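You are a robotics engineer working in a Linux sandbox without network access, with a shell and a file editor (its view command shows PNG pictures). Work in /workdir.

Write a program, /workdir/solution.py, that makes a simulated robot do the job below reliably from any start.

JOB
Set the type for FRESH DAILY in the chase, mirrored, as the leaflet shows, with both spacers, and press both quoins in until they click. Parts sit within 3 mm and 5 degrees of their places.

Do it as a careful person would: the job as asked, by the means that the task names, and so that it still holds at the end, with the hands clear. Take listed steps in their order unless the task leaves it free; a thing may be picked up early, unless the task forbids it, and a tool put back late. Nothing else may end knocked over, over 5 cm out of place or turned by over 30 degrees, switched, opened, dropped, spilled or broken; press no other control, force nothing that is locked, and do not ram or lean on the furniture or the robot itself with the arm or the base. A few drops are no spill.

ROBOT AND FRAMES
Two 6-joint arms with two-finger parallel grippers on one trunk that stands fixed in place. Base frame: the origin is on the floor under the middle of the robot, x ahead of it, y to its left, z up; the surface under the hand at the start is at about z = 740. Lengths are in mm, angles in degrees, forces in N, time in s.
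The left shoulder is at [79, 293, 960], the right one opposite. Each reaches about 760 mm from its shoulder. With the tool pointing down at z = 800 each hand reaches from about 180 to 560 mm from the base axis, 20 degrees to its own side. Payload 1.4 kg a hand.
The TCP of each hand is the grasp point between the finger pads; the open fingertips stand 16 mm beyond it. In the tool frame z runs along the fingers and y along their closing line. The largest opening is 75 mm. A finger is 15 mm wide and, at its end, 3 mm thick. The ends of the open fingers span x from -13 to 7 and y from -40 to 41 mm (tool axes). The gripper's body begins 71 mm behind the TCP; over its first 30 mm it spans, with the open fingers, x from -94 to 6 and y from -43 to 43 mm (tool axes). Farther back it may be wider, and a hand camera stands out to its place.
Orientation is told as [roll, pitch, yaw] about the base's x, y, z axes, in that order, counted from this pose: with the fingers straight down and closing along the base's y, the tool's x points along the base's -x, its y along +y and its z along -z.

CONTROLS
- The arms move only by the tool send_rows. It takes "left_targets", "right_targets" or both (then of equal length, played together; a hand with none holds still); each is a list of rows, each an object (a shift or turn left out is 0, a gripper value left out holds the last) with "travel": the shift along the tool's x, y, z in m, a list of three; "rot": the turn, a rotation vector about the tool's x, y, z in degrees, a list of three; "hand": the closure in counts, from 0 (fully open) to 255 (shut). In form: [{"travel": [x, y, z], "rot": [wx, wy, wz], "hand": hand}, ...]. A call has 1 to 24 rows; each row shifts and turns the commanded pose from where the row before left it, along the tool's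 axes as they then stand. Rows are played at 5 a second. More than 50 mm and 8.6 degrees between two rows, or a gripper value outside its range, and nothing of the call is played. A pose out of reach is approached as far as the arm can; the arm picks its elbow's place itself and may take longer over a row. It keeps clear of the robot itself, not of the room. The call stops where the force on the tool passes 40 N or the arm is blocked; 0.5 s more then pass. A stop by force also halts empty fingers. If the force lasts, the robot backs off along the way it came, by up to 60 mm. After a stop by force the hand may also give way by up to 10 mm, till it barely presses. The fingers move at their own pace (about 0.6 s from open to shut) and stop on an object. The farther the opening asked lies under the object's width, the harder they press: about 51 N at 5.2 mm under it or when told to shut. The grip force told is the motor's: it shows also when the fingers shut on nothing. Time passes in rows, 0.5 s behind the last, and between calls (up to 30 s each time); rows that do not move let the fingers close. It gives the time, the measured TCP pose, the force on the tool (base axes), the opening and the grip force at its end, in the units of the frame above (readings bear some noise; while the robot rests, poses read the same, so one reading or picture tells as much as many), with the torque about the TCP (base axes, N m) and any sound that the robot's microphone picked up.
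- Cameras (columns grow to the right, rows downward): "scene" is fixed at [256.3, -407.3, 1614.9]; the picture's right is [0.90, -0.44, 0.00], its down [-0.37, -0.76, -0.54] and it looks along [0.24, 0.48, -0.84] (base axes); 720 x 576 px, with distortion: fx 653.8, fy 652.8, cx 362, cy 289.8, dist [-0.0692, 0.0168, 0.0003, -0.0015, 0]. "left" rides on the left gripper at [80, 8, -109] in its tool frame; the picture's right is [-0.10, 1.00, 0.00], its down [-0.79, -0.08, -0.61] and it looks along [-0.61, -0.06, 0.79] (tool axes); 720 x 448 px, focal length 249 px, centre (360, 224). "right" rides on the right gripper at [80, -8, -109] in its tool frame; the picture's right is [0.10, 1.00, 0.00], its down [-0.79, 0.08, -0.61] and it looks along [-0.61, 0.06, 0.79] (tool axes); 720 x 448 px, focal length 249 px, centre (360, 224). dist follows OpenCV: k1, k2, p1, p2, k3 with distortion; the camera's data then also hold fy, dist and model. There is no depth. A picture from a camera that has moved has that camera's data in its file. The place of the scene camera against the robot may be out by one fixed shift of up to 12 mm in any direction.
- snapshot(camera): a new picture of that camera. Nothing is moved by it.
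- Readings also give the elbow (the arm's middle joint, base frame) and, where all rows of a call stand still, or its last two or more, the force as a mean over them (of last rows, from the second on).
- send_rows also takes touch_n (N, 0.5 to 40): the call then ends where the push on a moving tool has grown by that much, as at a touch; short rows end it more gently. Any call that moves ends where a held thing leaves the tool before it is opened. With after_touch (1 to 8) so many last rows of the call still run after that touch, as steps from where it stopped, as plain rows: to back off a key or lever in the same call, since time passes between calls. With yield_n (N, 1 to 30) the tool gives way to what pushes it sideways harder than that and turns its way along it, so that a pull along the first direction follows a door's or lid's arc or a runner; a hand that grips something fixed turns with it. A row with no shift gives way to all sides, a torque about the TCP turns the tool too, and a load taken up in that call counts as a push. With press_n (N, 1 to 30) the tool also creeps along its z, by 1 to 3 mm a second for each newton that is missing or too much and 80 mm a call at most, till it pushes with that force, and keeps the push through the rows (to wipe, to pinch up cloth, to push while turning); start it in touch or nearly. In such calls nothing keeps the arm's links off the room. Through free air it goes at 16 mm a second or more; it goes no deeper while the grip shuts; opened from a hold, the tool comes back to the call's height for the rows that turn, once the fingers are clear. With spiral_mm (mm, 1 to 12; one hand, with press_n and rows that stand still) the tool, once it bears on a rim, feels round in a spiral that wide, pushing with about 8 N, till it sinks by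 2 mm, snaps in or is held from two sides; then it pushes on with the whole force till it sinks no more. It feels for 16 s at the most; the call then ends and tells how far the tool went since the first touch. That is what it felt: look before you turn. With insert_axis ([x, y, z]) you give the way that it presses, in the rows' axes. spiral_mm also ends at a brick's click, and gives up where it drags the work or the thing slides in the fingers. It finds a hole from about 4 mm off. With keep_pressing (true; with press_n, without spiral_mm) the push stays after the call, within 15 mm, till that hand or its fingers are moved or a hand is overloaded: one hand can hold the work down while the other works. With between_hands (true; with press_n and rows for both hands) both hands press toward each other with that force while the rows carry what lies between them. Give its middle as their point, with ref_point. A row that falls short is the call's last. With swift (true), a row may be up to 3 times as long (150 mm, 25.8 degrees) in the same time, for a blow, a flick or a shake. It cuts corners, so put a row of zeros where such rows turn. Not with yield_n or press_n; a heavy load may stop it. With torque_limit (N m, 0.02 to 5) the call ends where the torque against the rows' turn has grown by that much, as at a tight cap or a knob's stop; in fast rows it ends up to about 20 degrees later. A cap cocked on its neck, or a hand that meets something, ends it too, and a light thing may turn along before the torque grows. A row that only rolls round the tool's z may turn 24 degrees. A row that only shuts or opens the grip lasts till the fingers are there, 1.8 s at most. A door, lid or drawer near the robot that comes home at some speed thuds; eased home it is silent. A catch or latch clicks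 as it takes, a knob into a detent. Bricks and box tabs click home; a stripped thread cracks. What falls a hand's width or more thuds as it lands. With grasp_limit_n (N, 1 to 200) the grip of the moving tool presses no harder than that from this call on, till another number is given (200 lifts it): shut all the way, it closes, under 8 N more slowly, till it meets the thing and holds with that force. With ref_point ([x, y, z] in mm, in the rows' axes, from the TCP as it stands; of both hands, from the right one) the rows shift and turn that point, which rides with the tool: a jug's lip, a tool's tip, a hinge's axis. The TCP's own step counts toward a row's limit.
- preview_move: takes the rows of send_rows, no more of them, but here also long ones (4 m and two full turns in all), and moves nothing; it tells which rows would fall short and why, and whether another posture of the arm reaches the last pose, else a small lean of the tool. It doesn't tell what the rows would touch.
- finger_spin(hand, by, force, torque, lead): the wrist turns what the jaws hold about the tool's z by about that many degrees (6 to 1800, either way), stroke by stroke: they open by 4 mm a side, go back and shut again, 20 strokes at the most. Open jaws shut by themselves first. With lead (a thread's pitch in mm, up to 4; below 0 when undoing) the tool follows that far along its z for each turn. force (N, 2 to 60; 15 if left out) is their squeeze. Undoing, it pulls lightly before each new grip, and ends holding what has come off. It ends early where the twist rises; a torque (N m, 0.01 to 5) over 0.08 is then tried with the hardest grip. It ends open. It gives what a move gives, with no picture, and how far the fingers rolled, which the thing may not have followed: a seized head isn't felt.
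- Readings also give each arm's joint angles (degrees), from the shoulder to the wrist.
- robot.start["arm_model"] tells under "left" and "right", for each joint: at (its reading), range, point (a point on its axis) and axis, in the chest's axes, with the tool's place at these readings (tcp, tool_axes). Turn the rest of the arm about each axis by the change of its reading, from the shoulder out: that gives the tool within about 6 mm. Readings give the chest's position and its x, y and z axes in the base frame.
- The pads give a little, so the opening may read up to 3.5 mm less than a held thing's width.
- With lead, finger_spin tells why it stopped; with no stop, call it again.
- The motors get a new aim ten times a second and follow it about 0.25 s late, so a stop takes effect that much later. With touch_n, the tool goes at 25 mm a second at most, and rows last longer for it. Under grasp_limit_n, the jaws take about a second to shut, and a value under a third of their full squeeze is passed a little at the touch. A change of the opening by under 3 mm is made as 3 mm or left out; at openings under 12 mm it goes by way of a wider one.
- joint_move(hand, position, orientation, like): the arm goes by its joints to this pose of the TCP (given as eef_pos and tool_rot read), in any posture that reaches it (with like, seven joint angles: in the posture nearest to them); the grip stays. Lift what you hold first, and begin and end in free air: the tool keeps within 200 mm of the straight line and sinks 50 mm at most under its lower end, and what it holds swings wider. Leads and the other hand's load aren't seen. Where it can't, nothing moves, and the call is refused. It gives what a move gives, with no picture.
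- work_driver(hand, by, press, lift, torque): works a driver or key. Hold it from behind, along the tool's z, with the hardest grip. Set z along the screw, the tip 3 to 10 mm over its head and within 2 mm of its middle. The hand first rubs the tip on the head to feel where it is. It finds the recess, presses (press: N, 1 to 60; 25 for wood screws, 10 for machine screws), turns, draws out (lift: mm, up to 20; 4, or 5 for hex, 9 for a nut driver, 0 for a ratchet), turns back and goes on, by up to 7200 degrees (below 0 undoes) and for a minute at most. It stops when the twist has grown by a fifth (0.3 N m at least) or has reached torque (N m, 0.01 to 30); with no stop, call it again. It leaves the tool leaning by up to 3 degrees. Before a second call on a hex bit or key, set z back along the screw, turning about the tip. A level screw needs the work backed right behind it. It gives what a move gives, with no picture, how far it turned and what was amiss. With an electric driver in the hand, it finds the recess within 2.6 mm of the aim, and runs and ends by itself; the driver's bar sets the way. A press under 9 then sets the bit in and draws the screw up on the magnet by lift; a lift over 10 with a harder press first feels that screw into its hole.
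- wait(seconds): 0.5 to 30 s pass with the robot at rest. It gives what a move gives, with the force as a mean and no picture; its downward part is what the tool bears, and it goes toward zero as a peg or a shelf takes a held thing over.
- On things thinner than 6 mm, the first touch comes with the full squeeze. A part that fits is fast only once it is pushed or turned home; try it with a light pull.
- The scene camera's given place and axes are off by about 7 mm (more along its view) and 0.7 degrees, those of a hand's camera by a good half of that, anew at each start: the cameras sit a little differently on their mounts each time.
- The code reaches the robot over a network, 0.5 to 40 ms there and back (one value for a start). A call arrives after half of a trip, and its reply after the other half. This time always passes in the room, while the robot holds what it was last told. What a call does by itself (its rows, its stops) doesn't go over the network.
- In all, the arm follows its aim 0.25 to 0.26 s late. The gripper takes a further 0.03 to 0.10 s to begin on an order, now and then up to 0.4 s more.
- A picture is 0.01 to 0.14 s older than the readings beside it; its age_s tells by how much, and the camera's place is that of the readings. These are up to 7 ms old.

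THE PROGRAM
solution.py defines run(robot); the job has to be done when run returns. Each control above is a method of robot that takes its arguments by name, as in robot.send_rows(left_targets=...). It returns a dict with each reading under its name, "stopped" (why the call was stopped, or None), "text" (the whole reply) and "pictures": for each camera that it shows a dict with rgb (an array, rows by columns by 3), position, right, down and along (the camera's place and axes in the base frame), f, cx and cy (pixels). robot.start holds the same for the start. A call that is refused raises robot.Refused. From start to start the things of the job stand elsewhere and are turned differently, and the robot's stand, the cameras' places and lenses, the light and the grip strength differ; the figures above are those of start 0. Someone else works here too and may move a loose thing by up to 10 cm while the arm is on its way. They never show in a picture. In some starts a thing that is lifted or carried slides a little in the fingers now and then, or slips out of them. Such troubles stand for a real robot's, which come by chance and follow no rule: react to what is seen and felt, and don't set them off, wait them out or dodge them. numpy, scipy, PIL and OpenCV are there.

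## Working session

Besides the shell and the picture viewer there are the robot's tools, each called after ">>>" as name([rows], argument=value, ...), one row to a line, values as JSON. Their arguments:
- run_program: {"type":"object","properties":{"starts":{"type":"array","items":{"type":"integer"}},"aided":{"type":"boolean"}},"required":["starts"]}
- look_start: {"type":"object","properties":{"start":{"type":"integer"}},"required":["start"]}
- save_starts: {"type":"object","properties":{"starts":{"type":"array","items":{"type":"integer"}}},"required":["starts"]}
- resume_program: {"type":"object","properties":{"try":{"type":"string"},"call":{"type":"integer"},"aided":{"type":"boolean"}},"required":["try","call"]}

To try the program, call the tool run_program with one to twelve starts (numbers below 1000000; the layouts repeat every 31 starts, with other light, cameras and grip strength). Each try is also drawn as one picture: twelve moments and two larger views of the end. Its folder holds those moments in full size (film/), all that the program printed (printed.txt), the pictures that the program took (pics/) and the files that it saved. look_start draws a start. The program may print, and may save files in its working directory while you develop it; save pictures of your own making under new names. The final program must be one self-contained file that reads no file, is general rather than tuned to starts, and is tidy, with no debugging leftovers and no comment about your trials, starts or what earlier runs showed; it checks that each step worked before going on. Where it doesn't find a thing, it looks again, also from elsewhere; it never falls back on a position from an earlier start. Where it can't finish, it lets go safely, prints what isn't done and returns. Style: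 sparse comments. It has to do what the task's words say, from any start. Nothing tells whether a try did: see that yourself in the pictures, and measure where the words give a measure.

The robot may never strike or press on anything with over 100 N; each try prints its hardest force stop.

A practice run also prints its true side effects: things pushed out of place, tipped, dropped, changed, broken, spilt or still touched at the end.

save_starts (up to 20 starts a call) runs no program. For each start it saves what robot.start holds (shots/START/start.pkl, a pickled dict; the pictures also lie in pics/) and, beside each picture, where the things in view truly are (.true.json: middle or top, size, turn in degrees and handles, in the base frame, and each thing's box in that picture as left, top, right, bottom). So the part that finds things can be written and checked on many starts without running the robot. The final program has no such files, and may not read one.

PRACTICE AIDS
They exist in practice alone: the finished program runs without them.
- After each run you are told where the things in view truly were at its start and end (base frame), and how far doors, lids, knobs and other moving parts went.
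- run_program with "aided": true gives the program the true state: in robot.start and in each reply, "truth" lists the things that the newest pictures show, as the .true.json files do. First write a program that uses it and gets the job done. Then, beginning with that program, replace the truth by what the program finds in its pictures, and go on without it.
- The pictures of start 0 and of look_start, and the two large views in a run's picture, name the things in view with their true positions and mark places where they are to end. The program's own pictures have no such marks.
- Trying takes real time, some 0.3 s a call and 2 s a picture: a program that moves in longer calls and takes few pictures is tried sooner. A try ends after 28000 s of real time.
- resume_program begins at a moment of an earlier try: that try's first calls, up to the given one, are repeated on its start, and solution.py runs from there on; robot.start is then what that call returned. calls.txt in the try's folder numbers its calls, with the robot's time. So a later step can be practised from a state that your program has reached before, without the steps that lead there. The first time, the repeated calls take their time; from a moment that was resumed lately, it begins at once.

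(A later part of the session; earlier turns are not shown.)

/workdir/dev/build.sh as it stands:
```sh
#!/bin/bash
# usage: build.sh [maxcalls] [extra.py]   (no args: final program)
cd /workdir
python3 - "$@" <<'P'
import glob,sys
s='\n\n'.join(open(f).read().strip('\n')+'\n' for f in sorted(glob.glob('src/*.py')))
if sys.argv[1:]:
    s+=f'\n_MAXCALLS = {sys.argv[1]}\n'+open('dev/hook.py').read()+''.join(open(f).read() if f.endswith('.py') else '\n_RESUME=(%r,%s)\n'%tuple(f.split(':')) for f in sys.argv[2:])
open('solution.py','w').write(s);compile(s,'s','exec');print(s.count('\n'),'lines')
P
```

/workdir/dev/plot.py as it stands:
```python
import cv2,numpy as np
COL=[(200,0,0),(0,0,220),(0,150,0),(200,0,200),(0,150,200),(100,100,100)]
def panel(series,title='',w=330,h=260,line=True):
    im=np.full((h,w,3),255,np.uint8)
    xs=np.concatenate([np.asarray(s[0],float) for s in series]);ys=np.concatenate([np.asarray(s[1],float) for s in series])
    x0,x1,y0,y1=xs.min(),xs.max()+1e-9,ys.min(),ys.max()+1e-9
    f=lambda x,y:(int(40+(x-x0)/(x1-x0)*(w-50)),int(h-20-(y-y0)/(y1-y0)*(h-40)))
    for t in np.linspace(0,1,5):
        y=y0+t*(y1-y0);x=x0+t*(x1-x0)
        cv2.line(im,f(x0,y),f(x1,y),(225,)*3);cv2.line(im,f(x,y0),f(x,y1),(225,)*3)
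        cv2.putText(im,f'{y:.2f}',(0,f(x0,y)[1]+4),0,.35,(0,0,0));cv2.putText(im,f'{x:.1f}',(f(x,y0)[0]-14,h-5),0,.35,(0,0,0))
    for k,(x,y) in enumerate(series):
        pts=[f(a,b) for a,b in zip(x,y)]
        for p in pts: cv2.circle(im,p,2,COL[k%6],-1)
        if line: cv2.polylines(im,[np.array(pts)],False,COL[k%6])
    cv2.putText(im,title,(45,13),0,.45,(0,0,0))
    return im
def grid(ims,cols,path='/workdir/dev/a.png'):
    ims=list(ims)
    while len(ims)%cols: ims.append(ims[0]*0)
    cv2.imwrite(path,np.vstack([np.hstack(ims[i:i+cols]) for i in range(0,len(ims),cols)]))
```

```bash
cd /workdir; bash dev/build.sh; grep -n "truth\|open(\|pickle\|_MAXCALLS" solution.py; tail -5 solution.py; python3 -m pyflakes solution.py 2>&1 | head; cat dev/hook.py | head -120
```

```text
2113 lines
            print("Not done: the quoins have not both clicked")


def run(robot):
    Compositor(robot).work()
python3.13: No module named pyflakes


# ---- development hooks
import pickle, time, traceback
np.set_printoptions(suppress=True, precision=1, linewidth=220)
_T = open('trace.txt', 'w', buffering=1); _V = []; _J = []; _N = [0]; _C = []
def _p(*a, **k): print(*a, file=_T, **k)
def _wrap(cls, name, before=None, after=None):
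    f = getattr(cls, name)
    def g(*a, **k):
        s = before(*a, **k) if before else None
        try: r = f(*a, **k)
        except Mishap as e:
            if not hasattr(e, 'seen'): e.seen = 1; _p('  MISHAP in', name, e)
            raise
        try:
            if after: after(r, s, *a, **k)
        except Exception as e: _p('HOOK', name, e)
        return r
    setattr(cls, name, g)
def _rel(sc, t):
    T = inv(sc.chase.pose) @ t.pose; T = min((T @ S for S in t.shape.symmetries), key=lambda M: -np.trace(M))
    d = between(np.eye(4), T); d[2] -= BED + t.shape.half[2]; return d
def _rec(tag):
    def f(view, s, sc, arm, *a):
        _V.append(dict(n=_N[0], tag=tag, arm=arm.name, pose=view.pose, q=arm.q, mount=arm.mount, opening=arm.opening, hand=view.riders[0].pose, balance=arm.balance,
                       things=[(t.kind, t.pose, t.support, t.seen) for t in sc.things], nforme=len(sc.forme), held=arm.held and (arm.held.kind, arm.held.pose), truth=_N[1:]))
        if tag == 'look': _p(f'  #{_N[0]} look {arm.name} t={arm.reply["clock"]:.0f} corr', between(s, arm.pose), ' '.join(f'{t.kind[0]}{t.support*10:.0f}' for t in sc.in_view(view) + sc.forme[:1]), 'n', len(sc.loose))
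        else: _p(f'    #{_N[0]} corr', between(s, arm.pose), f'ch{sc.chase.support:.2f}/{sc.chase.seen:.0f}', end='' if arm.held else '\n')
    return f
_wrap(Scene, 'look', lambda sc, arm, *a: arm.pose, _rec('look'))
_wrap(Scene, 'track', lambda sc, arm: arm.pose, _rec('track'))
def _grip(r, s, c, arm, *a):
    _V[-1]['held'] = (arm.held.kind, arm.held.pose); d = between(s, arm.grip)
    _p(f' grip{arm.held.support:.2f}', d[[0, 2, 4]], 'at', _rel(c.scene, arm.held), 'F', np.array(arm.reply[arm.name + '_force']).round())
_wrap(Compositor, 'check_grip', lambda c, arm, *a: arm.grip, _grip)
_wrap(Compositor, 'steer', None, lambda r, s, c, arm, target, *a, **k: _p(f'   steer miss {r:.1f}', between(arm.held.pose if arm.held else arm.pose @ TIP, target)))
_wrap(Arm, 'jog', lambda arm, *a, **k: arm.q, lambda r, s, arm, change: _p('      jog', change, arm.q - s))
_wrap(Arm, 'play', lambda arm, *a, **k: arm.q, lambda r, s, arm, cmds, **k: _J.append((_N[0], arm.name, s, np.array(cmds), arm.q, arm.neutral.copy(), arm.friction.copy(), np.r_[arm.reply[arm.name + '_force'], arm.reply[arm.name + '_moment']])))
_wrap(Arm, 'push', None, lambda r, s, arm, f, *a: _p('   PUSH', f, 'read', _J[-2][-1][:3], 'moved', between(forward(arm.side, _J[-2][2]), forward(arm.side, _J[-2][4]))))
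_wrap(Doubt, 'blocked', None, lambda r, s, d, *a: _p('   BLOCKED', d.steps[d.costs.argmin()], round(d.costs.min())))
_wrap(Scene, 'measure_forme', None, lambda r, s, sc, *a: _p('SET', ' '.join(f'{t.kind[0]}{_rel(sc, t)[[0, 1, 5]]}{t.support*10:.0f}' for t in sc.placed)))
def _desc(t, pick):
    a, b = pick @ t.grasp, t.put @ t.grasp; f = lambda T: round(np.degrees(np.arctan2(-T[2, 0], -T[2, 2]))); l = lambda T: round(np.degrees(np.arccos(min(1, abs(T[2, :3]).max()))))
    return f"{t.arm.name} w{t.width} tilt {f(a)}/{l(pick)}>{f(b)}/{l(t.put)} from {pick[:3, 3]} to {t.put[:3, 3]}"
_wrap(Planner, 'route', None, lambda r, s, p: _p('PLAN', p.part.kind, ' ; '.join(map(_desc, r, [p.part.pose] + [levelled(t.put) for t in r]))))
_wrap(Planner, 'aside', None, lambda r, s, p: _p('PLAN ASIDE', p.part.kind, ' ; '.join(map(_desc, r, [p.part.pose] + [levelled(t.put) for t in r]))))
_wrap(Compositor, '__init__', None, lambda r, s, c, *a: _C.append(c))
class _P(pickle.Pickler):
    def persistent_id(s, o):
        if isinstance(o, _Robot): return 'robot'
        if isinstance(o, Shape):
            for k, v in SHAPES.items():
                if v is o: return 'S' + k
        if isinstance(o, type) and globals().get(o.__name__) is o: return 'C' + o.__name__
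class _U(pickle.Unpickler):
    def persistent_load(s, i): return s.robot if i == 'robot' else SHAPES[i[1:]] if i[0] == 'S' else globals()[i[1:]]
def _save(c, *a): _p(f'STATE {_N[0]}'); _P(open(f'state{_N[0]}.pkl', 'wb')).dump(c)
_wrap(Compositor, 'step', _save)
_wrap(Compositor, 'seek', lambda c, kind, last=None: _p('SEEK', kind, last and last.place))
_wrap(Scene, 'refit', lambda sc, v, t, b: (t.support, _rel(sc, t)), lambda r, s, sc, v, t, b: _p(f'  REFIT {t.kind} {s[0]:.2f}/{t.seen:.0f}', s[1][[0, 1, 5]], _rel(sc, t)[[0, 1, 5]]))
_wrap(Compositor, 'check_seat', None, lambda r, s, c, t, v: _p('SEEK-SEAT', t.kind[0], t.flat))
_ff = find_fallen
def find_fallen(*a):
    for v in a[1]: v.__dict__.pop('materials', None)
    _P(open(f'fallen{_N[0]}.pkl', 'wb')).dump((a, _N[1:])); r = _ff(*a)
    _p('FALLEN', _N[0], r and (r.kind, r.place, r.pose[2, :3], round(r.support, 2), round(r.seen))); return r
_RESUME = None
class _Stop(Exception): pass
class _Robot:
    def __init__(s, r): s.r = r; s.start = r.start; s.Refused = r.Refused
    def __getattr__(s, name):
        def f(**k):
            if _N[0] >= _MAXCALLS: raise _Stop()
            _N[0] += 1; r = getattr(s.r, name)(**k)
            if 'truth' in r: _N[1:] = [r['truth']]
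            if r['stopped'] or any(w in r['text'] for w in ('click', 'thud', 'sound', 'heard', 'out of reach')): _p('  TEXT', _N[0], r['stopped'], [l for l in r['text'].split('\n') if not l.startswith(('left_', 'right_', 'chest', 'clock'))])
            return r
        return f
_run = run
def run(robot):
    try:
        if _RESUME:
            u = _U(open('/workdir/runs/%s/state%d.pkl' % _RESUME, 'rb')); u.robot = _Robot(robot); c = u.load(); _N[0] = _RESUME[1]; _C.append(c); c.work()
        else: _run(_Robot(robot))
    except _Stop: print('stopped by limit')
    except Exception: e = "\n".join(l for l in traceback.format_exc().split("\n") if "^^" not in l and "~~" not in l); _p(e[-900:]); print(e[-200:])
    finally:
        pickle.dump(dict(V=_V, J=_J), open('log.pkl', 'wb')); print('cpu', round(time.process_time()))
```

>>> run_program(starts=[143,151,154,145,144,150], aided=false)

```text
start 143: the program ran to its end; ended at 942 s after 805 calls; force stops 0; side effects: none; picture: runs/028_start143/film.png
truly, at the start (base frame, mm): letter f block middle [401.0, -288.0, 754.0], turned -16.0 degrees; letter r block middle [422.0, -16.0, 754.0], turned 90.0 degrees; letter e block middle [341.0, -355.0, 754.0], turned -52.0 degrees; letter s block middle [347.0, -1.0, 754.0], turned -166.0 degrees; letter h block middle [515.0, 32.0, 754.0], turned -99.0 degrees; letter d block middle [378.0, 57.0, 754.0], turned 92.0 degrees; letter a block middle [459.0, 77.0, 754.0], turned -163.0 degrees; letter i block middle [274.0, -74.0, 754.0], turned -31.0 degrees; letter l block middle [553.0, 107.0, 754.0], turned -166.0 degrees; letter y block middle [432.0, 148.0, 754.0], turned -59.0 degrees; long spacer middle [366.0, -119.0, 746.0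], turned -51.0 degrees; short spacer middle [300.0, -199.0, 746.0], turned -90.0 degrees; spring quoin middle [453.0, -285.0, 749.0], turned -169.0 degrees; spring quoin middle [549.0, -329.0, 749.0], turned -172.0 degrees; letter t block middle [370.0, 107.0, 754.0], turned -96.0 degrees; letter p block middle [295.0, -298.0, 754.0], turned -90.0 degrees
truly, at the end (base frame, mm): letter f block middle [518.0, -163.0, 762.0], turned -90.0 degrees; letter r block middle [518.0, -139.0, 762.0], turned -90.0 degrees; letter e block middle [518.0, -114.0, 762.0], turned -90.0 degrees; letter s block middle [518.0, -90.0, 762.0], turned -90.0 degrees; letter h block middle [518.0, -64.0, 762.0], turned 90.0 degrees; letter d block middle [464.0, -160.0, 762.0], turned -90.0 degrees; letter a block middle [462.0, -132.0, 762.0], turned -90.0 degrees; letter i block middle [462.0, -110.0, 762.0], turned 90.0 degrees; letter l block middle [464.0, -91.0, 762.0], turned -90.0 degrees; letter y block middle [462.0, -64.0, 762.0], turned -90.0 degrees; long spacer middle [491.0, -108.0, 754.0], turned 90.0 degrees; short spacer middle [489.0, -181.0, 754.0], turned -90.0 degrees; spring quoin middle [513.0, -198.0, 760.0], turned -89.0 degrees; spring quoin middle [467.0, -198.0, 760.0], turned -90.0 degrees; letter p block middle [295.0, -298.0, 754.0], turned -90.0 degrees; green work t-shirt middle [535.0, 503.0, 781.0], its own corners (two of the hem, then the upper outer ends) [[399.0, 547.0, 742.0], [535.0, 521.0, 741.0], [449.0, 426.0, 743.0], [465.0, 581.0, 741.0]], the middle of its top edge [674.0, 494.0, 749.0], 13% lying open

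start 151: the program ran to its end; ended at 1051 s after 976 calls; force stops 0; side effects: none; picture: runs/028_start151/film.png
truly, at the start (base frame, mm): letter f block middle [308.0, 7.0, 754.0], turned 177.0 degrees; letter r block middle [330.0, 81.0, 754.0], turned -113.0 degrees; letter e block middle [435.0, -293.0, 754.0], turned -91.0 degrees; letter s block middle [499.0, 225.0, 754.0], turned -101.0 degrees; letter h block middle [564.0, 225.0, 754.0], turned 12.0 degrees; letter d block middle [616.0, -143.0, 754.0], turned -118.0 degrees; letter a block middle [534.0, 156.0, 754.0], turned -12.0 degrees; letter i block middle [483.0, -156.0, 754.0], turned -97.0 degrees; letter l block middle [357.0, 206.0, 754.0], turned -159.0 degrees; letter y block middle [339.0, 297.0, 754.0], turned 29.0 degrees; long spacer middle [423.0, 17.0, 746.0], turned 114.0 degrees; short spacer middle [327.0, -86.0, 746.0], turned 3.0 degrees; spring quoin middle [455.0, -91.0, 749.0], turned -67.0 degrees; spring quoin middle [624.0, -247.0, 749.0], turned -92.0 degrees; letter t block middle [420.0, 207.0, 754.0], turned -96.0 degrees; letter p block middle [345.0, -198.0, 754.0], turned -90.0 degrees
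truly, at the end (base frame, mm): letter f block middle [568.0, -63.0, 762.0], turned -90.0 degrees; letter r block middle [568.0, -39.0, 762.0], turned -90.0 degrees; letter e block middle [568.0, -14.0, 762.0], turned -90.0 degrees; letter s block middle [568.0, 10.0, 762.0], turned -90.0 degrees; letter h block middle [568.0, 36.0, 762.0], turned 90.0 degrees; letter d block middle [512.0, -60.0, 762.0], turned -90.0 degrees; letter a block middle [512.0, -32.0, 762.0], turned -90.0 degrees; letter i block middle [513.0, -10.0, 762.0], turned -90.0 degrees; letter l block middle [514.0, 9.0, 762.0], turned -90.0 degrees; letter y block middle [512.0, 35.0, 762.0], turned -91.0 degrees; long spacer middle [541.0, -8.0, 754.0], turned 90.0 degrees; short spacer middle [540.0, -81.0, 754.0], turned -90.0 degrees; spring quoin middle [563.0, -98.0, 760.0], turned 89.0 degrees; spring quoin middle [517.0, -98.0, 760.0], turned -90.0 degrees; letter p block middle [345.0, -198.0, 754.0], turned -90.0 degrees; letter t block middle [420.0, 207.0, 754.0], turned -96.0 degrees

start 154: the program ran to its end; ended at 903 s after 818 calls; force stops 0; side effects: none; picture: runs/028_start154/film.png
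truly, at the start (base frame, mm): letter f block middle [362.0, -185.0, 754.0], turned -14.0 degrees; letter r block middle [351.0, -39.0, 754.0], turned -141.0 degrees; letter e block middle [332.0, -375.0, 754.0], turned 122.0 degrees; letter s block middle [297.0, 35.0, 754.0], turned 128.0 degrees; letter h block middle [436.0, 180.0, 754.0], turned 113.0 degrees; letter d block middle [241.0, 214.0, 754.0], turned 172.0 degrees; letter a block middle [234.0, 12.0, 754.0], turned -45.0 degrees; letter i block middle [271.0, -363.0, 754.0], turned -112.0 degrees; letter l block middle [398.0, -271.0, 754.0], turned -160.0 degrees; letter y block middle [367.0, 214.0, 754.0], turned 164.0 degrees; long spacer middle [270.0, -149.0, 746.0], turned -92.0 degrees; short spacer middle [461.0, 62.0, 746.0], turned 1.0 degrees; spring quoin middle [558.0, -237.0, 749.0], turned -129.0 degrees; spring quoin middle [526.0, -166.0, 749.0], turned 119.0 degrees; letter t block middle [320.0, 107.0, 754.0], turned -96.0 degrees; letter p block middle [245.0, -298.0, 754.0], turned -90.0 degrees
truly, at the end (base frame, mm): letter f block middle [468.0, -163.0, 762.0], turned -90.0 degrees; letter r block middle [468.0, -139.0, 762.0], turned -90.0 degrees; letter e block middle [468.0, -114.0, 762.0], turned -90.0 degrees; letter s block middle [468.0, -90.0, 762.0], turned 90.0 degrees; letter h block middle [468.0, -63.0, 762.0], turned 90.0 degrees; letter d block middle [412.0, -160.0, 762.0], turned -90.0 degrees; letter a block middle [412.0, -132.0, 762.0], turned -90.0 degrees; letter i block middle [412.0, -110.0, 762.0], turned -90.0 degrees; letter l block middle [412.0, -91.0, 762.0], turned -90.0 degrees; letter y block middle [412.0, -65.0, 762.0], turned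 -90.0 degrees; long spacer middle [441.0, -109.0, 754.0], turned -90.0 degrees; short spacer middle [440.0, -181.0, 754.0], turned -90.0 degrees; spring quoin middle [463.0, -198.0, 760.0], turned 90.0 degrees; spring quoin middle [417.0, -198.0, 760.0], turned -90.0 degrees; letter p block middle [245.0, -298.0, 754.0], turned -90.0 degrees; green work t-shirt middle [485.0, 503.0, 781.0], its own corners (two of the hem, then the upper outer ends) [[349.0, 547.0, 742.0], [485.0, 521.0, 741.0], [399.0, 426.0, 743.0], [415.0, 581.0, 741.0]], the middle of its top edge [624.0, 494.0, 749.0], 13% lying open

start 145: the program ran to its end; ended at 1138 s after 997 calls; force stops 0; side effects: none; picture: runs/028_start145/film.png
truly, at the start (base frame, mm): letter f block middle [380.0, 95.0, 754.0], turned -93.0 degrees; letter r block middle [497.0, 186.0, 754.0], turned -69.0 degrees; letter e block middle [388.0, -160.0, 754.0], turned 106.0 degrees; letter s block middle [277.0, 77.0, 754.0], turned 82.0 degrees; letter h block middle [545.0, -3.0, 754.0], turned -1.0 degrees; letter d block middle [246.0, -3.0, 754.0], turned 124.0 degrees; letter a block middle [521.0, 102.0, 754.0], turned -80.0 degrees; letter i block middle [465.0, -288.0, 754.0], turned -100.0 degrees; letter l block middle [233.0, 139.0, 754.0], turned 162.0 degrees; letter y block middle [359.0, 319.0, 754.0], turned 44.0 degrees; long spacer middle [306.0, -103.0, 746.0], turned -86.0 degrees; short spacer middle [546.0, -215.0, 746.0], turned -5.0 degrees; spring quoin middle [539.0, -108.0, 749.0], turned 47.0 degrees; spring quoin middle [342.0, 149.0, 749.0], turned 172.0 degrees; letter t block middle [320.0, 207.0, 754.0], turned -96.0 degrees; letter p block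 middle [245.0, -198.0, 754.0], turned -90.0 degrees
truly, at the end (base frame, mm): letter f block middle [468.0, -63.0, 762.0], turned -90.0 degrees; letter r block middle [468.0, -39.0, 762.0], turned -90.0 degrees; letter e block middle [468.0, -14.0, 762.0], turned -90.0 degrees; letter s block middle [468.0, 10.0, 762.0], turned 90.0 degrees; letter h block middle [468.0, 37.0, 762.0], turned -90.0 degrees; letter d block middle [414.0, -60.0, 762.0], turned -90.0 degrees; letter a block middle [414.0, -32.0, 762.0], turned -90.0 degrees; letter i block middle [412.0, -10.0, 762.0], turned -90.0 degrees; letter l block middle [412.0, 9.0, 762.0], turned -90.0 degrees; letter y block middle [413.0, 35.0, 762.0], turned -90.0 degrees; long spacer middle [441.0, -8.0, 754.0], turned -90.0 degrees; short spacer middle [440.0, -81.0, 754.0], turned -90.0 degrees; spring quoin middle [463.0, -98.0, 760.0], turned 90.0 degrees; spring quoin middle [417.0, -98.0, 760.0], turned 90.0 degrees; letter t block middle [320.0, 207.0, 754.0], turned -96.0 degrees; letter p block middle [245.0, -198.0, 754.0], turned -90.0 degrees
Trying again: stopped in row 7 (left hand): the held thing left the tool; the commanded pose is now the measured one

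start 144: the program ran to its end; ended at 1434 s after 1388 calls; force stops 0; side effects: none; picture: runs/028_start144/film.png
truly, at the start (base frame, mm): letter f block middle [704.0, -215.0, 754.0], turned 79.0 degrees; letter r block middle [559.0, 189.0, 754.0], turned 78.0 degrees; letter e block middle [583.0, -211.0, 754.0], turned -77.0 degrees; letter s block middle [525.0, 106.0, 754.0], turned 20.0 degrees; letter h block middle [586.0, 320.0, 754.0], turned 98.0 degrees; letter d block middle [378.0, -36.0, 754.0], turned -24.0 degrees; letter a block middle [469.0, 99.0, 754.0], turned 143.0 degrees; letter i block middle [378.0, -156.0, 754.0], turned 95.0 degrees; letter l block middle [361.0, 238.0, 754.0], turned 75.0 degrees; letter y block middle [494.0, 344.0, 754.0], turned -120.0 degrees; long spacer middle [495.0, -166.0, 746.0], turned -110.0 degrees; short spacer middle [462.0, -12.0, 746.0], turned -38.0 degrees; spring quoin middle [681.0, -80.0, 749.0], turned -13.0 degrees; spring quoin middle [502.0, -284.0, 749.0], turned -103.0 degrees; letter p block middle [395.0, -198.0, 754.0], turned -90.0 degrees; letter t block middle [470.0, 207.0, 754.0], turned -96.0 degrees
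truly, at the end (base frame, mm): letter f block middle [618.0, -63.0, 762.0], turned -90.0 degrees; letter r block middle [618.0, -39.0, 762.0], turned -90.0 degrees; letter e block middle [618.0, -14.0, 762.0], turned -90.0 degrees; letter s block middle [618.0, 10.0, 762.0], turned 90.0 degrees; letter h block middle [618.0, 36.0, 762.0], turned 90.0 degrees; letter d block middle [564.0, -61.0, 762.0], turned -90.0 degrees; letter a block middle [563.0, -32.0, 762.0], turned -90.0 degrees; letter i block middle [562.0, -10.0, 762.0], turned 90.0 degrees; letter l block middle [562.0, 9.0, 762.0], turned -90.0 degrees; letter y block middle [562.0, 36.0, 762.0], turned -90.0 degrees; long spacer middle [591.0, -9.0, 754.0], turned -90.0 degrees; short spacer middle [590.0, -81.0, 754.0], turned -90.0 degrees; spring quoin middle [683.0, -58.0, 749.0], turned -10.0 degrees; spring quoin middle [613.0, -98.0, 760.0], turned -90.0 degrees; letter p block middle [395.0, -198.0, 754.0], turned -90.0 degrees; green work t-shirt middle [635.0, 603.0, 781.0], its own corners (two of the hem, then the upper outer ends) [[499.0, 647.0, 742.0], [635.0, 621.0, 741.0], [549.0, 526.0, 743.0], [565.0, 681.0, 741.0]], the middle of its top edge [774.0, 594.0, 749.0], 13% lying open
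Trying again: the picture does not show what it should
Trying again: H would not go in
Trying again: quoin was not gripped by its faces
Trying again: there is no way to move quoin
Trying again: there is no way to move quoin
Trying again: there is no way to move quoin
Trying again: there is no way to move quoin
Trying again: there is no way to move quoin
Trying again: there is no way to move quoin
Trying again: there is no way to move quoin
Trying again: there is no way to move quoin
Trying again: there is no way to move quoin
Not done: quoin is not set
Not done: the quoins have not both clicked

start 150: the program ran to its end; ended at 1066 s after 1031 calls; force stops 0; side effects: none; picture: runs/028_start150/film.png
truly, at the start (base frame, mm): letter f block middle [416.0, -130.0, 754.0], turned -65.0 degrees; letter r block middle [681.0, 172.0, 754.0], turned -57.0 degrees; letter e block middle [530.0, -166.0, 754.0], turned -133.0 degrees; letter s block middle [560.0, 98.0, 754.0], turned 82.0 degrees; letter h block middle [680.0, -53.0, 754.0], turned 135.0 degrees; letter d block middle [454.0, 92.0, 754.0], turned -56.0 degrees; letter a block middle [397.0, 94.0, 754.0], turned 0.0 degrees; letter i block middle [527.0, -225.0, 754.0], turned 51.0 degrees; letter l block middle [539.0, 175.0, 754.0], turned -91.0 degrees; letter y block middle [693.0, 89.0, 754.0], turned -41.0 degrees; long spacer middle [435.0, -25.0, 746.0], turned -112.0 degrees; short spacer middle [505.0, -8.0, 746.0], turned -5.0 degrees; spring quoin middle [468.0, 149.0, 749.0], turned 121.0 degrees; spring quoin middle [469.0, -171.0, 749.0], turned -11.0 degrees; letter t block middle [470.0, 207.0, 754.0], turned -96.0 degrees; letter p block middle [395.0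, -198.0, 754.0], turned -90.0 degrees
truly, at the end (base frame, mm): letter f block middle [618.0, -63.0, 762.0], turned -90.0 degrees; letter r block middle [618.0, -39.0, 762.0], turned -90.0 degrees; letter e block middle [618.0, -14.0, 762.0], turned -90.0 degrees; letter s block middle [618.0, 10.0, 762.0], turned 90.0 degrees; letter h block middle [618.0, 36.0, 762.0], turned 90.0 degrees; letter d block middle [563.0, -60.0, 762.0], turned -90.0 degrees; letter a block middle [563.0, -32.0, 762.0], turned -90.0 degrees; letter i block middle [563.0, -10.0, 762.0], turned 90.0 degrees; letter l block middle [562.0, 9.0, 762.0], turned -90.0 degrees; letter y block middle [563.0, 35.0, 762.0], turned -90.0 degrees; long spacer middle [591.0, -8.0, 754.0], turned -90.0 degrees; short spacer middle [590.0, -81.0, 754.0], turned -90.0 degrees; spring quoin middle [567.0, -98.0, 760.0], turned -90.0 degrees; spring quoin middle [613.0, -98.0, 760.0], turned -90.0 degrees; letter p block middle [395.0, -198.0, 754.0], turned -90.0 degrees; letter t block middle [470.0, 207.0, 754.0], turned -96.0 degrees
```

View /workdir/runs/028_start144/film.png

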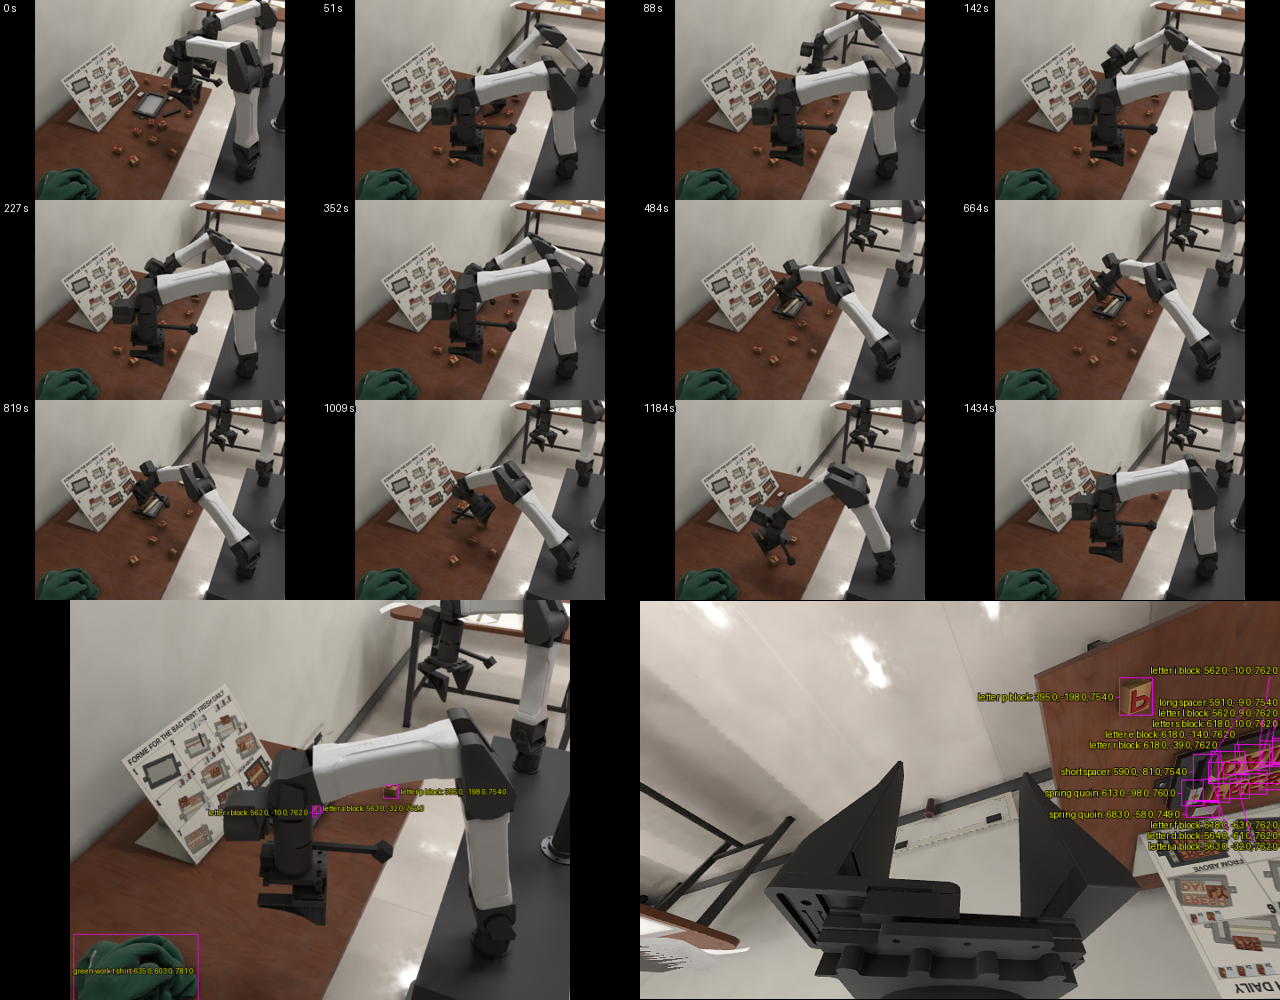

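```bash
cd /workdir; ls runs/028_start144; ls runs/028_start144/pics | wc -l; ls runs/028_start144/pics | tail -80 | tr '\n' ' '; tail -n 110 runs/028_start144/calls.txt | cut -c1-150
```

```text
calls.txt
film
film.png
pics
printed.txt
solution.py
1026
897_left.json 897_left.png 899_left.json 899_left.png 901_left.json 901_left.png 903_left.json 903_left.png 905_left.json 905_left.png 911_left.json 911_left.png 913_left.json 913_left.png 915_left.json 915_left.png 917_left.json 917_left.png 919_left.json 919_left.png 924_left.json 924_left.png 926_left.json 926_left.png 928_left.json 928_left.png 930_left.json 930_left.png 933_left.json 933_left.png 935_left.json 935_left.png 937_left.json 937_left.png 939_left.json 939_left.png 941_left.json 941_left.png 943_left.json 943_left.png 945_left.json 945_left.png 947_left.json 947_left.png 952_left.json 952_left.png 955_left.json 955_left.png 957_left.json 957_left.png 959_left.json 959_left.png 961_left.json 961_left.png 965_left.json 965_left.png 967_left.json 967_left.png 969_left.json 969_left.png 971_left.json 971_left.png 973_left.json 973_left.png 975_left.json 975_left.png 981_left.json 981_left.png 987_right.json 987_right.png 989_right.json 989_right.png 991_right.json 991_right.png 993_right.json 993_right.png 995_right.json 995_right.png 998_right.json 998_right.png 1279 1314.1 s snapshot
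1280 1315.3 s send_rows
1281 1315.3 s snapshot
1282 1316.6 s send_rows
1283 1316.6 s snapshot
1284 1318.5 s send_rows
1285 1319.4 s send_rows
1286 1319.4 s snapshot
1287 1321.9 s send_rows
1288 1323.1 s send_rows
1289 1325.8 s send_rows
1290 1327.1 s send_rows
1291 1327.8 s send_rows
1292 1328.8 s send_rows
1293 1330.9 s send_rows
1294 1331.6 s send_rows
1295 1332.8 s send_rows
1296 1332.8 s snapshot
1297 1334.7 s joint_move
1298 1337.0 s send_rows
1299 1337.8 s send_rows
1300 1338.9 s send_rows
1301 1338.9 s snapshot
1302 1341.5 s send_rows
1303 1341.5 s snapshot
1304 1343.4 s send_rows
1305 1343.4 s snapshot
1306 1345.3 s send_rows
1307 1346.0 s send_rows
1308 1346.0 s snapshot
1309 1347.3 s send_rows
1310 1349.4 s send_rows
1311 1350.2 s send_rows
1312 1351.3 s send_rows
1313 1351.3 s snapshot
1314 1353.4 s joint_move
1315 1355.8 s send_rows
1316 1356.5 s send_rows
1317 1357.6 s send_rows
1318 1357.6 s snapshot
1319 1360.2 s send_rows
1320 1360.2 s snapshot
1321 1361.5 s send_rows
1322 1361.5 s snapshot
1323 1363.2 s send_rows
1324 1363.2 s snapshot
1325 1365.0 s send_rows
1326 1365.8 s send_rows
1327 1365.8 s snapshot
1328 1367.0 s send_rows
1329 1369.2 s send_rows
1330 1369.9 s send_rows
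1331 1371.0 s send_rows
1332 1371.0 s snapshot
1333 1373.6 s joint_move
1334 1376.4 s send_rows
1335 1376.4 s snapshot
1336 1378.0 s send_rows
1337 1379.3 s send_rows
1338 1381.2 s send_rows
1339 1381.3 s snapshot
1340 1382.9 s send_rows
1341 1382.9 s snapshot
1342 1384.3 s send_rows
1343 1384.3 s snapshot
1344 1385.1 s send_rows
1345 1386.3 s send_rows
1346 1387.0 s send_rows
1347 1388.1 s send_rows
1348 1390.0 s send_rows
1349 1390.8 s send_rows
1350 1391.7 s send_rows
1351 1391.7 s snapshot
1352 1394.8 s send_rows
1353 1395.5 s send_rows
1354 1396.2 s send_rows
1355 1396.2 s snapshot
1356 1398.9 s send_rows
1357 1399.6 s send_rows
1358 1400.4 s send_rows
1359 1400.4 s snapshot
1360 1402.7 s send_rows
1361 1403.4 s send_rows
1362 1404.2 s send_rows
1363 1404.2 s snapshot
1364 1406.7 s send_rows
1365 1407.4 s send_rows
1366 1408.2 s send_rows
1367 1408.2 s snapshot
1368 1410.8 s send_rows
1369 1411.5 s send_rows
1370 1412.2 s send_rows
1371 1412.2 s snapshot
1372 1414.9 s send_rows
1373 1415.7 s send_rows
1374 1416.4 s send_rows
1375 1416.4 s snapshot
1376 1419.1 s send_rows
1377 1419.8 s send_rows
1378 1420.5 s send_rows
1379 1420.6 s snapshot
1380 1423.4 s send_rows
1381 1424.1 s send_rows
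1382 1424.8 s send_rows
1383 1424.8 s snapshot
1384 1427.6 s send_rows
1385 1428.3 s send_rows
1386 1429.0 s send_rows
1387 1429.0 s snapshot
1388 1433.9 s send_rows
```

```bash
cd /workdir; cat dev/mont.py; cat dev/lib.py | head -60; ls runs/028_start144/pics | grep png | sort -n | tail -40 | tr '\n' ' '
python3 - <<'P'
import cv2,glob,numpy as np
ns=[1296,1301,1313,1318,1332,1335,1339,1341,1343,1351,1355,1387]
ims=[]
for n in ns:
    f=glob.glob(f'runs/028_start144/pics/{n}_*.png')[0]
    im=cv2.imread(f); im=cv2.resize(im,(576,358)); cv2.putText(im,f.split('/')[-1],(5,20),0,0.7,(0,255,255),2); ims.append(im)
cv2.imwrite('dev/a.png',np.vstack([np.hstack(ims[i:i+3]) for i in range(0,12,3)]))
P
```

```text
import sys,cv2,pickle,numpy as np
log=pickle.load(open(sys.argv[1],'rb'))
idx=[int(a) for a in sys.argv[2].split(',')]
cols=int(sys.argv[3]) if len(sys.argv)>3 else 2
sc=float(sys.argv[4]) if len(sys.argv)>4 else 1
crop=[int(a) for a in sys.argv[5].split(',')] if len(sys.argv)>5 else None
ims=[]
for i in idx:
    im=list(log[i]['pictures'].values())[0]['rgb'][:(576 if crop else 448),:,::-1].copy()
    if crop: im=im[crop[1]:crop[3],crop[0]:crop[2]]
    im=cv2.resize(im,None,fx=sc,fy=sc,interpolation=cv2.INTER_CUBIC)
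    cv2.putText(im,str(i),(5,20),0,0.7,(0,255,255),2); ims.append(im)
while len(ims)%cols: ims.append(ims[0]*0)
cv2.imwrite('dev/a.png',np.vstack([np.hstack(ims[i:i+cols]) for i in range(0,len(ims),cols)]))
import os;os.environ["OMP_NUM_THREADS"]=os.environ["OPENBLAS_NUM_THREADS"]="1"
import glob,pickle,json,sys,time
sys.path.insert(0,'/workdir/dev')
for _f in sorted(glob.glob('/workdir/src/*.py')): exec(compile(open(_f).read(),_f,'exec'))
np.set_printoptions(suppress=True,precision=2,linewidth=200)
from plot import grid,panel
def draw(view,things,sc=3,crop=None,others=()):
    im=cv2.resize((view.image*[1,1.05,1.05])[...,::-1].clip(0,255).astype(np.uint8),None,fx=sc,fy=sc,interpolation=cv2.INTER_CUBIC)
    for t in things:
        o=Outline(view,t,[*things,*others])
        if not len(o.points): continue
        o.search(1.5);P=carry(t.pose,o.points);m=o.misses(P)
        for u,w,tr,e in zip(view.project(P),o.weight,o.trust,m):
            cv2.circle(im,tuple(int(round(a)) for a in((u+.5)*sc-.5)),1 if w>.3 else 0,(0,255,0) if abs(e)<.8 and tr>.15 else (255,0,255),-1)
    if crop: im=im[int(crop[1]*sc):int(crop[3]*sc),int(crop[0]*sc):int(crop[2]*sc)]
    return im
def readpose(r,h): return frame(Rotation.from_euler('xyz',r[h+'_tool_rot'],degrees=True).as_matrix(),r[h+'_eef_pos'])@DOWN
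def kind_of(n): return n.split()[1].upper() if n.startswith('letter') else {'spring quoin':'quoin'}.get(n,n)
def true_thing(t):
    k=kind_of(t['name'])
    if k not in SHAPES: return None
    T=shift(*t['centre'][:2],np.mean(t['foot_top_z']))@turn('z',t['yaw']+90)
    if k=='quoin' and t['tilt']>45: T=T@turn('x',-90)
    return Thing(k,T)
def true_layout(s):
    ts={}
    for c in ('scene','left','right'):
        for t in json.load(open(f'/workdir/shots/{s%31}/pics/000_{c}.true.json'))['things']:
            if true_thing(t): ts[(t['name'],tuple(t['centre']))]=true_thing(t)
    return list(ts.values())
def describe(t,pick):
    a,b=pick@t.grasp,t.put@t.grasp;f=lambda T:round(np.degrees(np.arctan2(-T[2,0],-T[2,2])));l=lambda T:round(np.degrees(np.arccos(min(1,abs(T[2,:3]).max()))))
    return f"{t.arm.name[0]}{t.width}:{f(a)}{'/%d'%l(pick) if l(pick) else ''}{'>%d'%f(b) if f(a)!=f(b) else ''}{'/%d'%l(t.put) if l(t.put) else ''}"
def load_views(run,keep=lambda l:True):
    """(log entry, View, things) for each logged picture"""
    V=pickle.load(open(f'{run}/log.pkl','rb'))['V'];snaps=[int(l.split()[0]) for l in open(f'{run}/calls.txt') if 'snapshot' in l]
    files=[f for f in sorted(glob.glob(f'{run}/pics/*.png'),key=lambda f:int(os.path.basename(f).split('_')[0])) if not os.path.basename(f).startswith('000')]
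    byn=dict(zip(snaps,files))
    for l in V:
        if not keep(l) or l['n'] not in byn: continue
        f=byn[l['n']];p=json.load(open(f[:-4]+'.json'));p['rgb']=cv2.imread(f)[...,::-1].copy()
        v=View(p,l['balance']);v.read=v.pose;v.pose=l['pose'];v.riders=[Thing('hand',l['pose']@inv(l['mount']),hand_shape(l['opening']))]
        if l['held']: v.riders.append(Thing(*l['held']))
        yield l,v,[Thing(k,T) for k,T,*_ in l['things']]
def truth_of(l):
    if not l['truth']: return []
    tr=l['truth'][0]; tr=tr['things'] if isinstance(tr,dict) and 'things' in tr else tr
    return sum((v['things'] if isinstance(v,dict) else v for v in tr.values()),[]) if isinstance(tr,dict) else tr
def true_chase(s):
    L=true_layout(s); return ([t.place+[195.3,170,-14] for t in L if t.kind=='P']+[t.place+[120.3,-235,-14] for t in L if t.kind=='T'])[0]
def load_state(run,n):
    class U(pickle.Unpickler):
        def persistent_load(s,i): return None if i=='robot' else SHAPES[i[1:]] if i[0]=='S' else globals()[i[1:]]
    return U(open(f'/workdir/runs/{run}/{n if isinstance(n,str) else "state%d"%n}.pkl','rb')).load()
1312_right.png 1318_right.png 1321_right.png 1325_right.png 1327_right.png 1329_right.png 1333_right.png 1335_right.png 1337_right.png 1339_right.png 1342_right.png 1344_right.png 1346_right.png 1349_right.png 1359_right.png 1364_right.png 1366_right.png 1368_right.png 1371_right.png 1376_right.png 1381_right.png 1383_right.png 1385_right.png 1387_right.png 1390_right.png 1395_right.png 1398_right.png 1402_right.png 1404_right.png 1407_right.png 1415_right.png 1419_right.png 1423_right.png 1427_right.png 1431_right.png 1435_right.png 1439_right.png 1443_right.png 1447_right.png 1451_right.png Traceback (most recent call last):
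  File "<stdin>", line 5, in <module>
IndexError: list index out of range
```

View /workdir/dev/a.png

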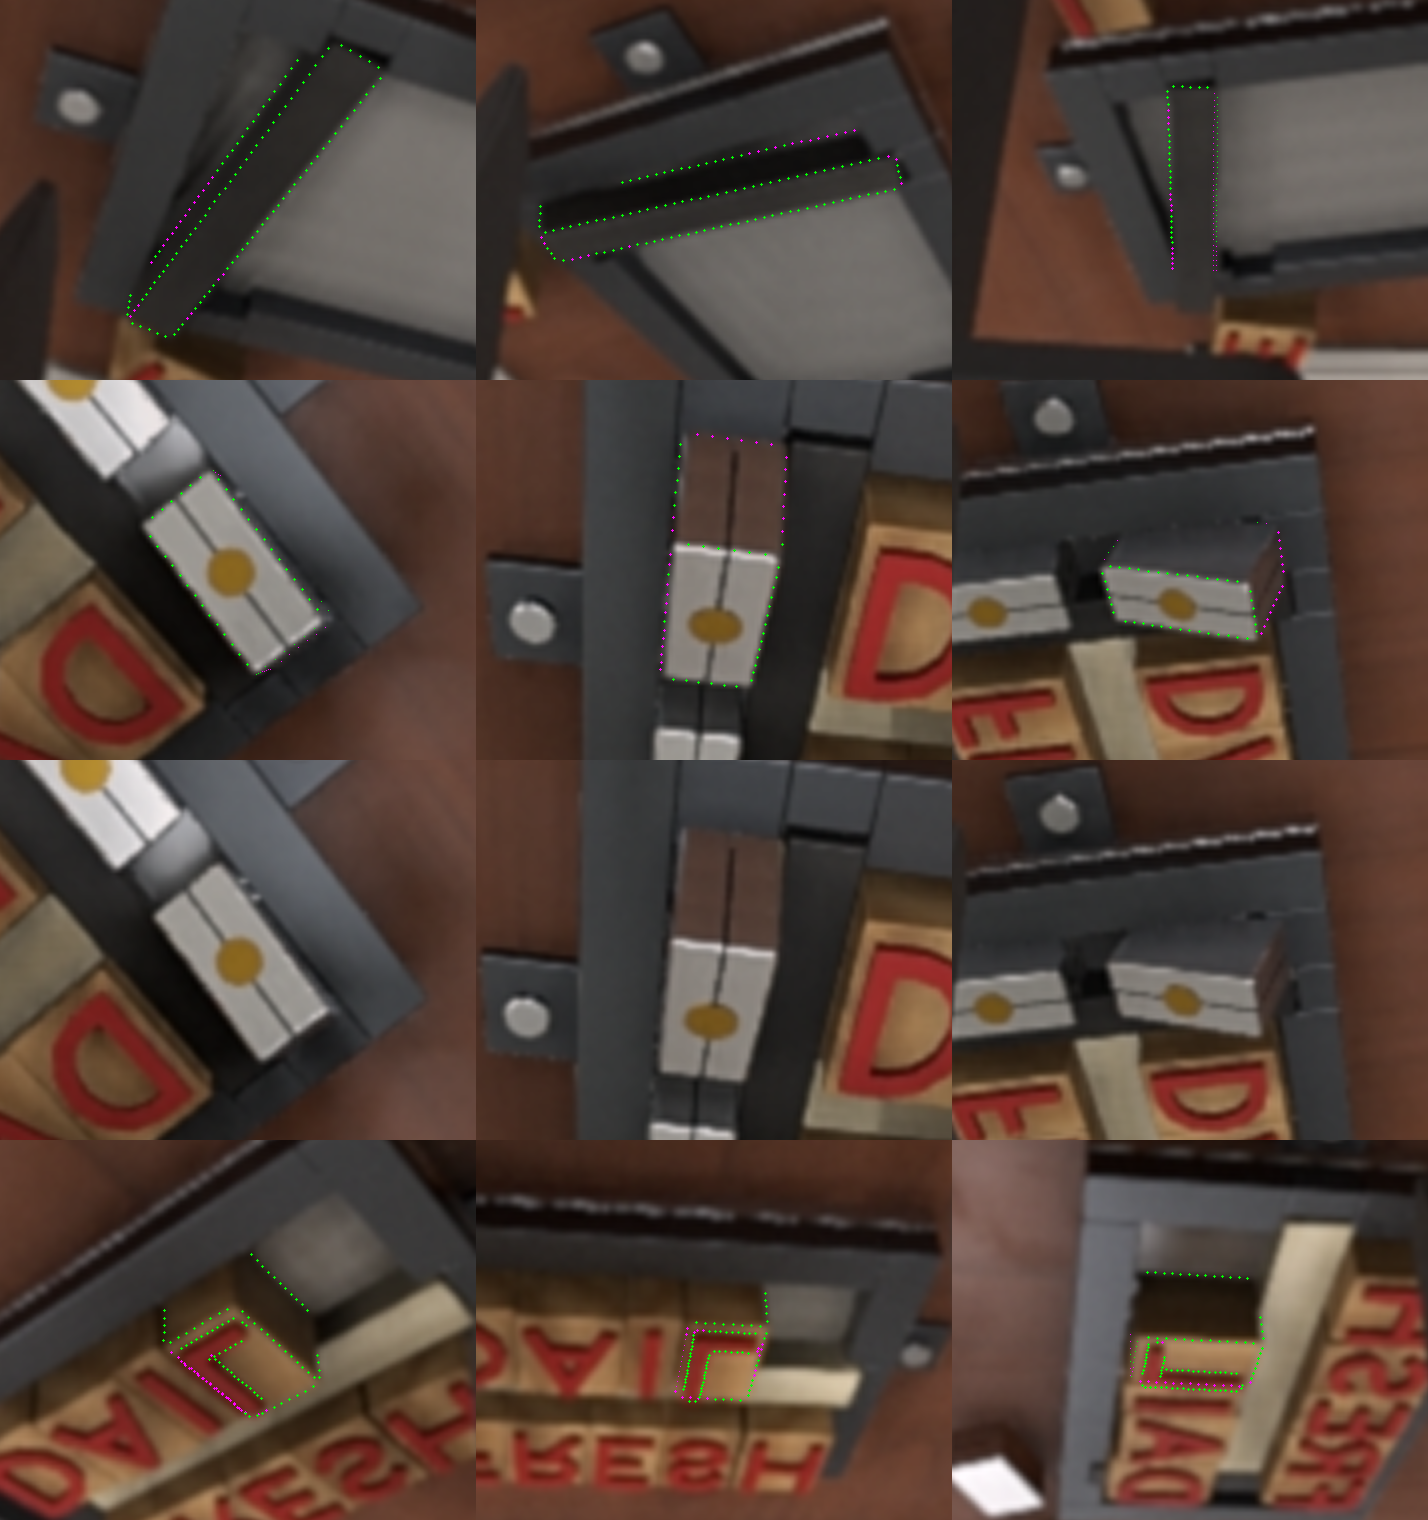

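```bash
cd /workdir; cat > dev/pm.py <<'P'
import cv2,glob,sys,numpy as np
run,ns=sys.argv[1],[int(a) for a in sys.argv[2].split(',')]
ims=[]
for n in ns:
    f=glob.glob(f'runs/{run}/pics/{n:03d}_*.png')[0]
    im=cv2.imread(f); im=cv2.resize(im,(576,358)); cv2.putText(im,f.split('/')[-1],(5,20),0,0.7,(0,255,255),2); ims.append(im)
while len(ims)%3: ims.append(ims[0]*0)
cv2.imwrite('dev/a.png',np.vstack([np.hstack(ims[i:i+3]) for i in range(0,len(ims),3)]))
P
python3 dev/pm.py 028_start144 1359,1364,1376,1381,1395,1398,1402,1404,1407,1415,1419,1451
```

```text
(no output)
```

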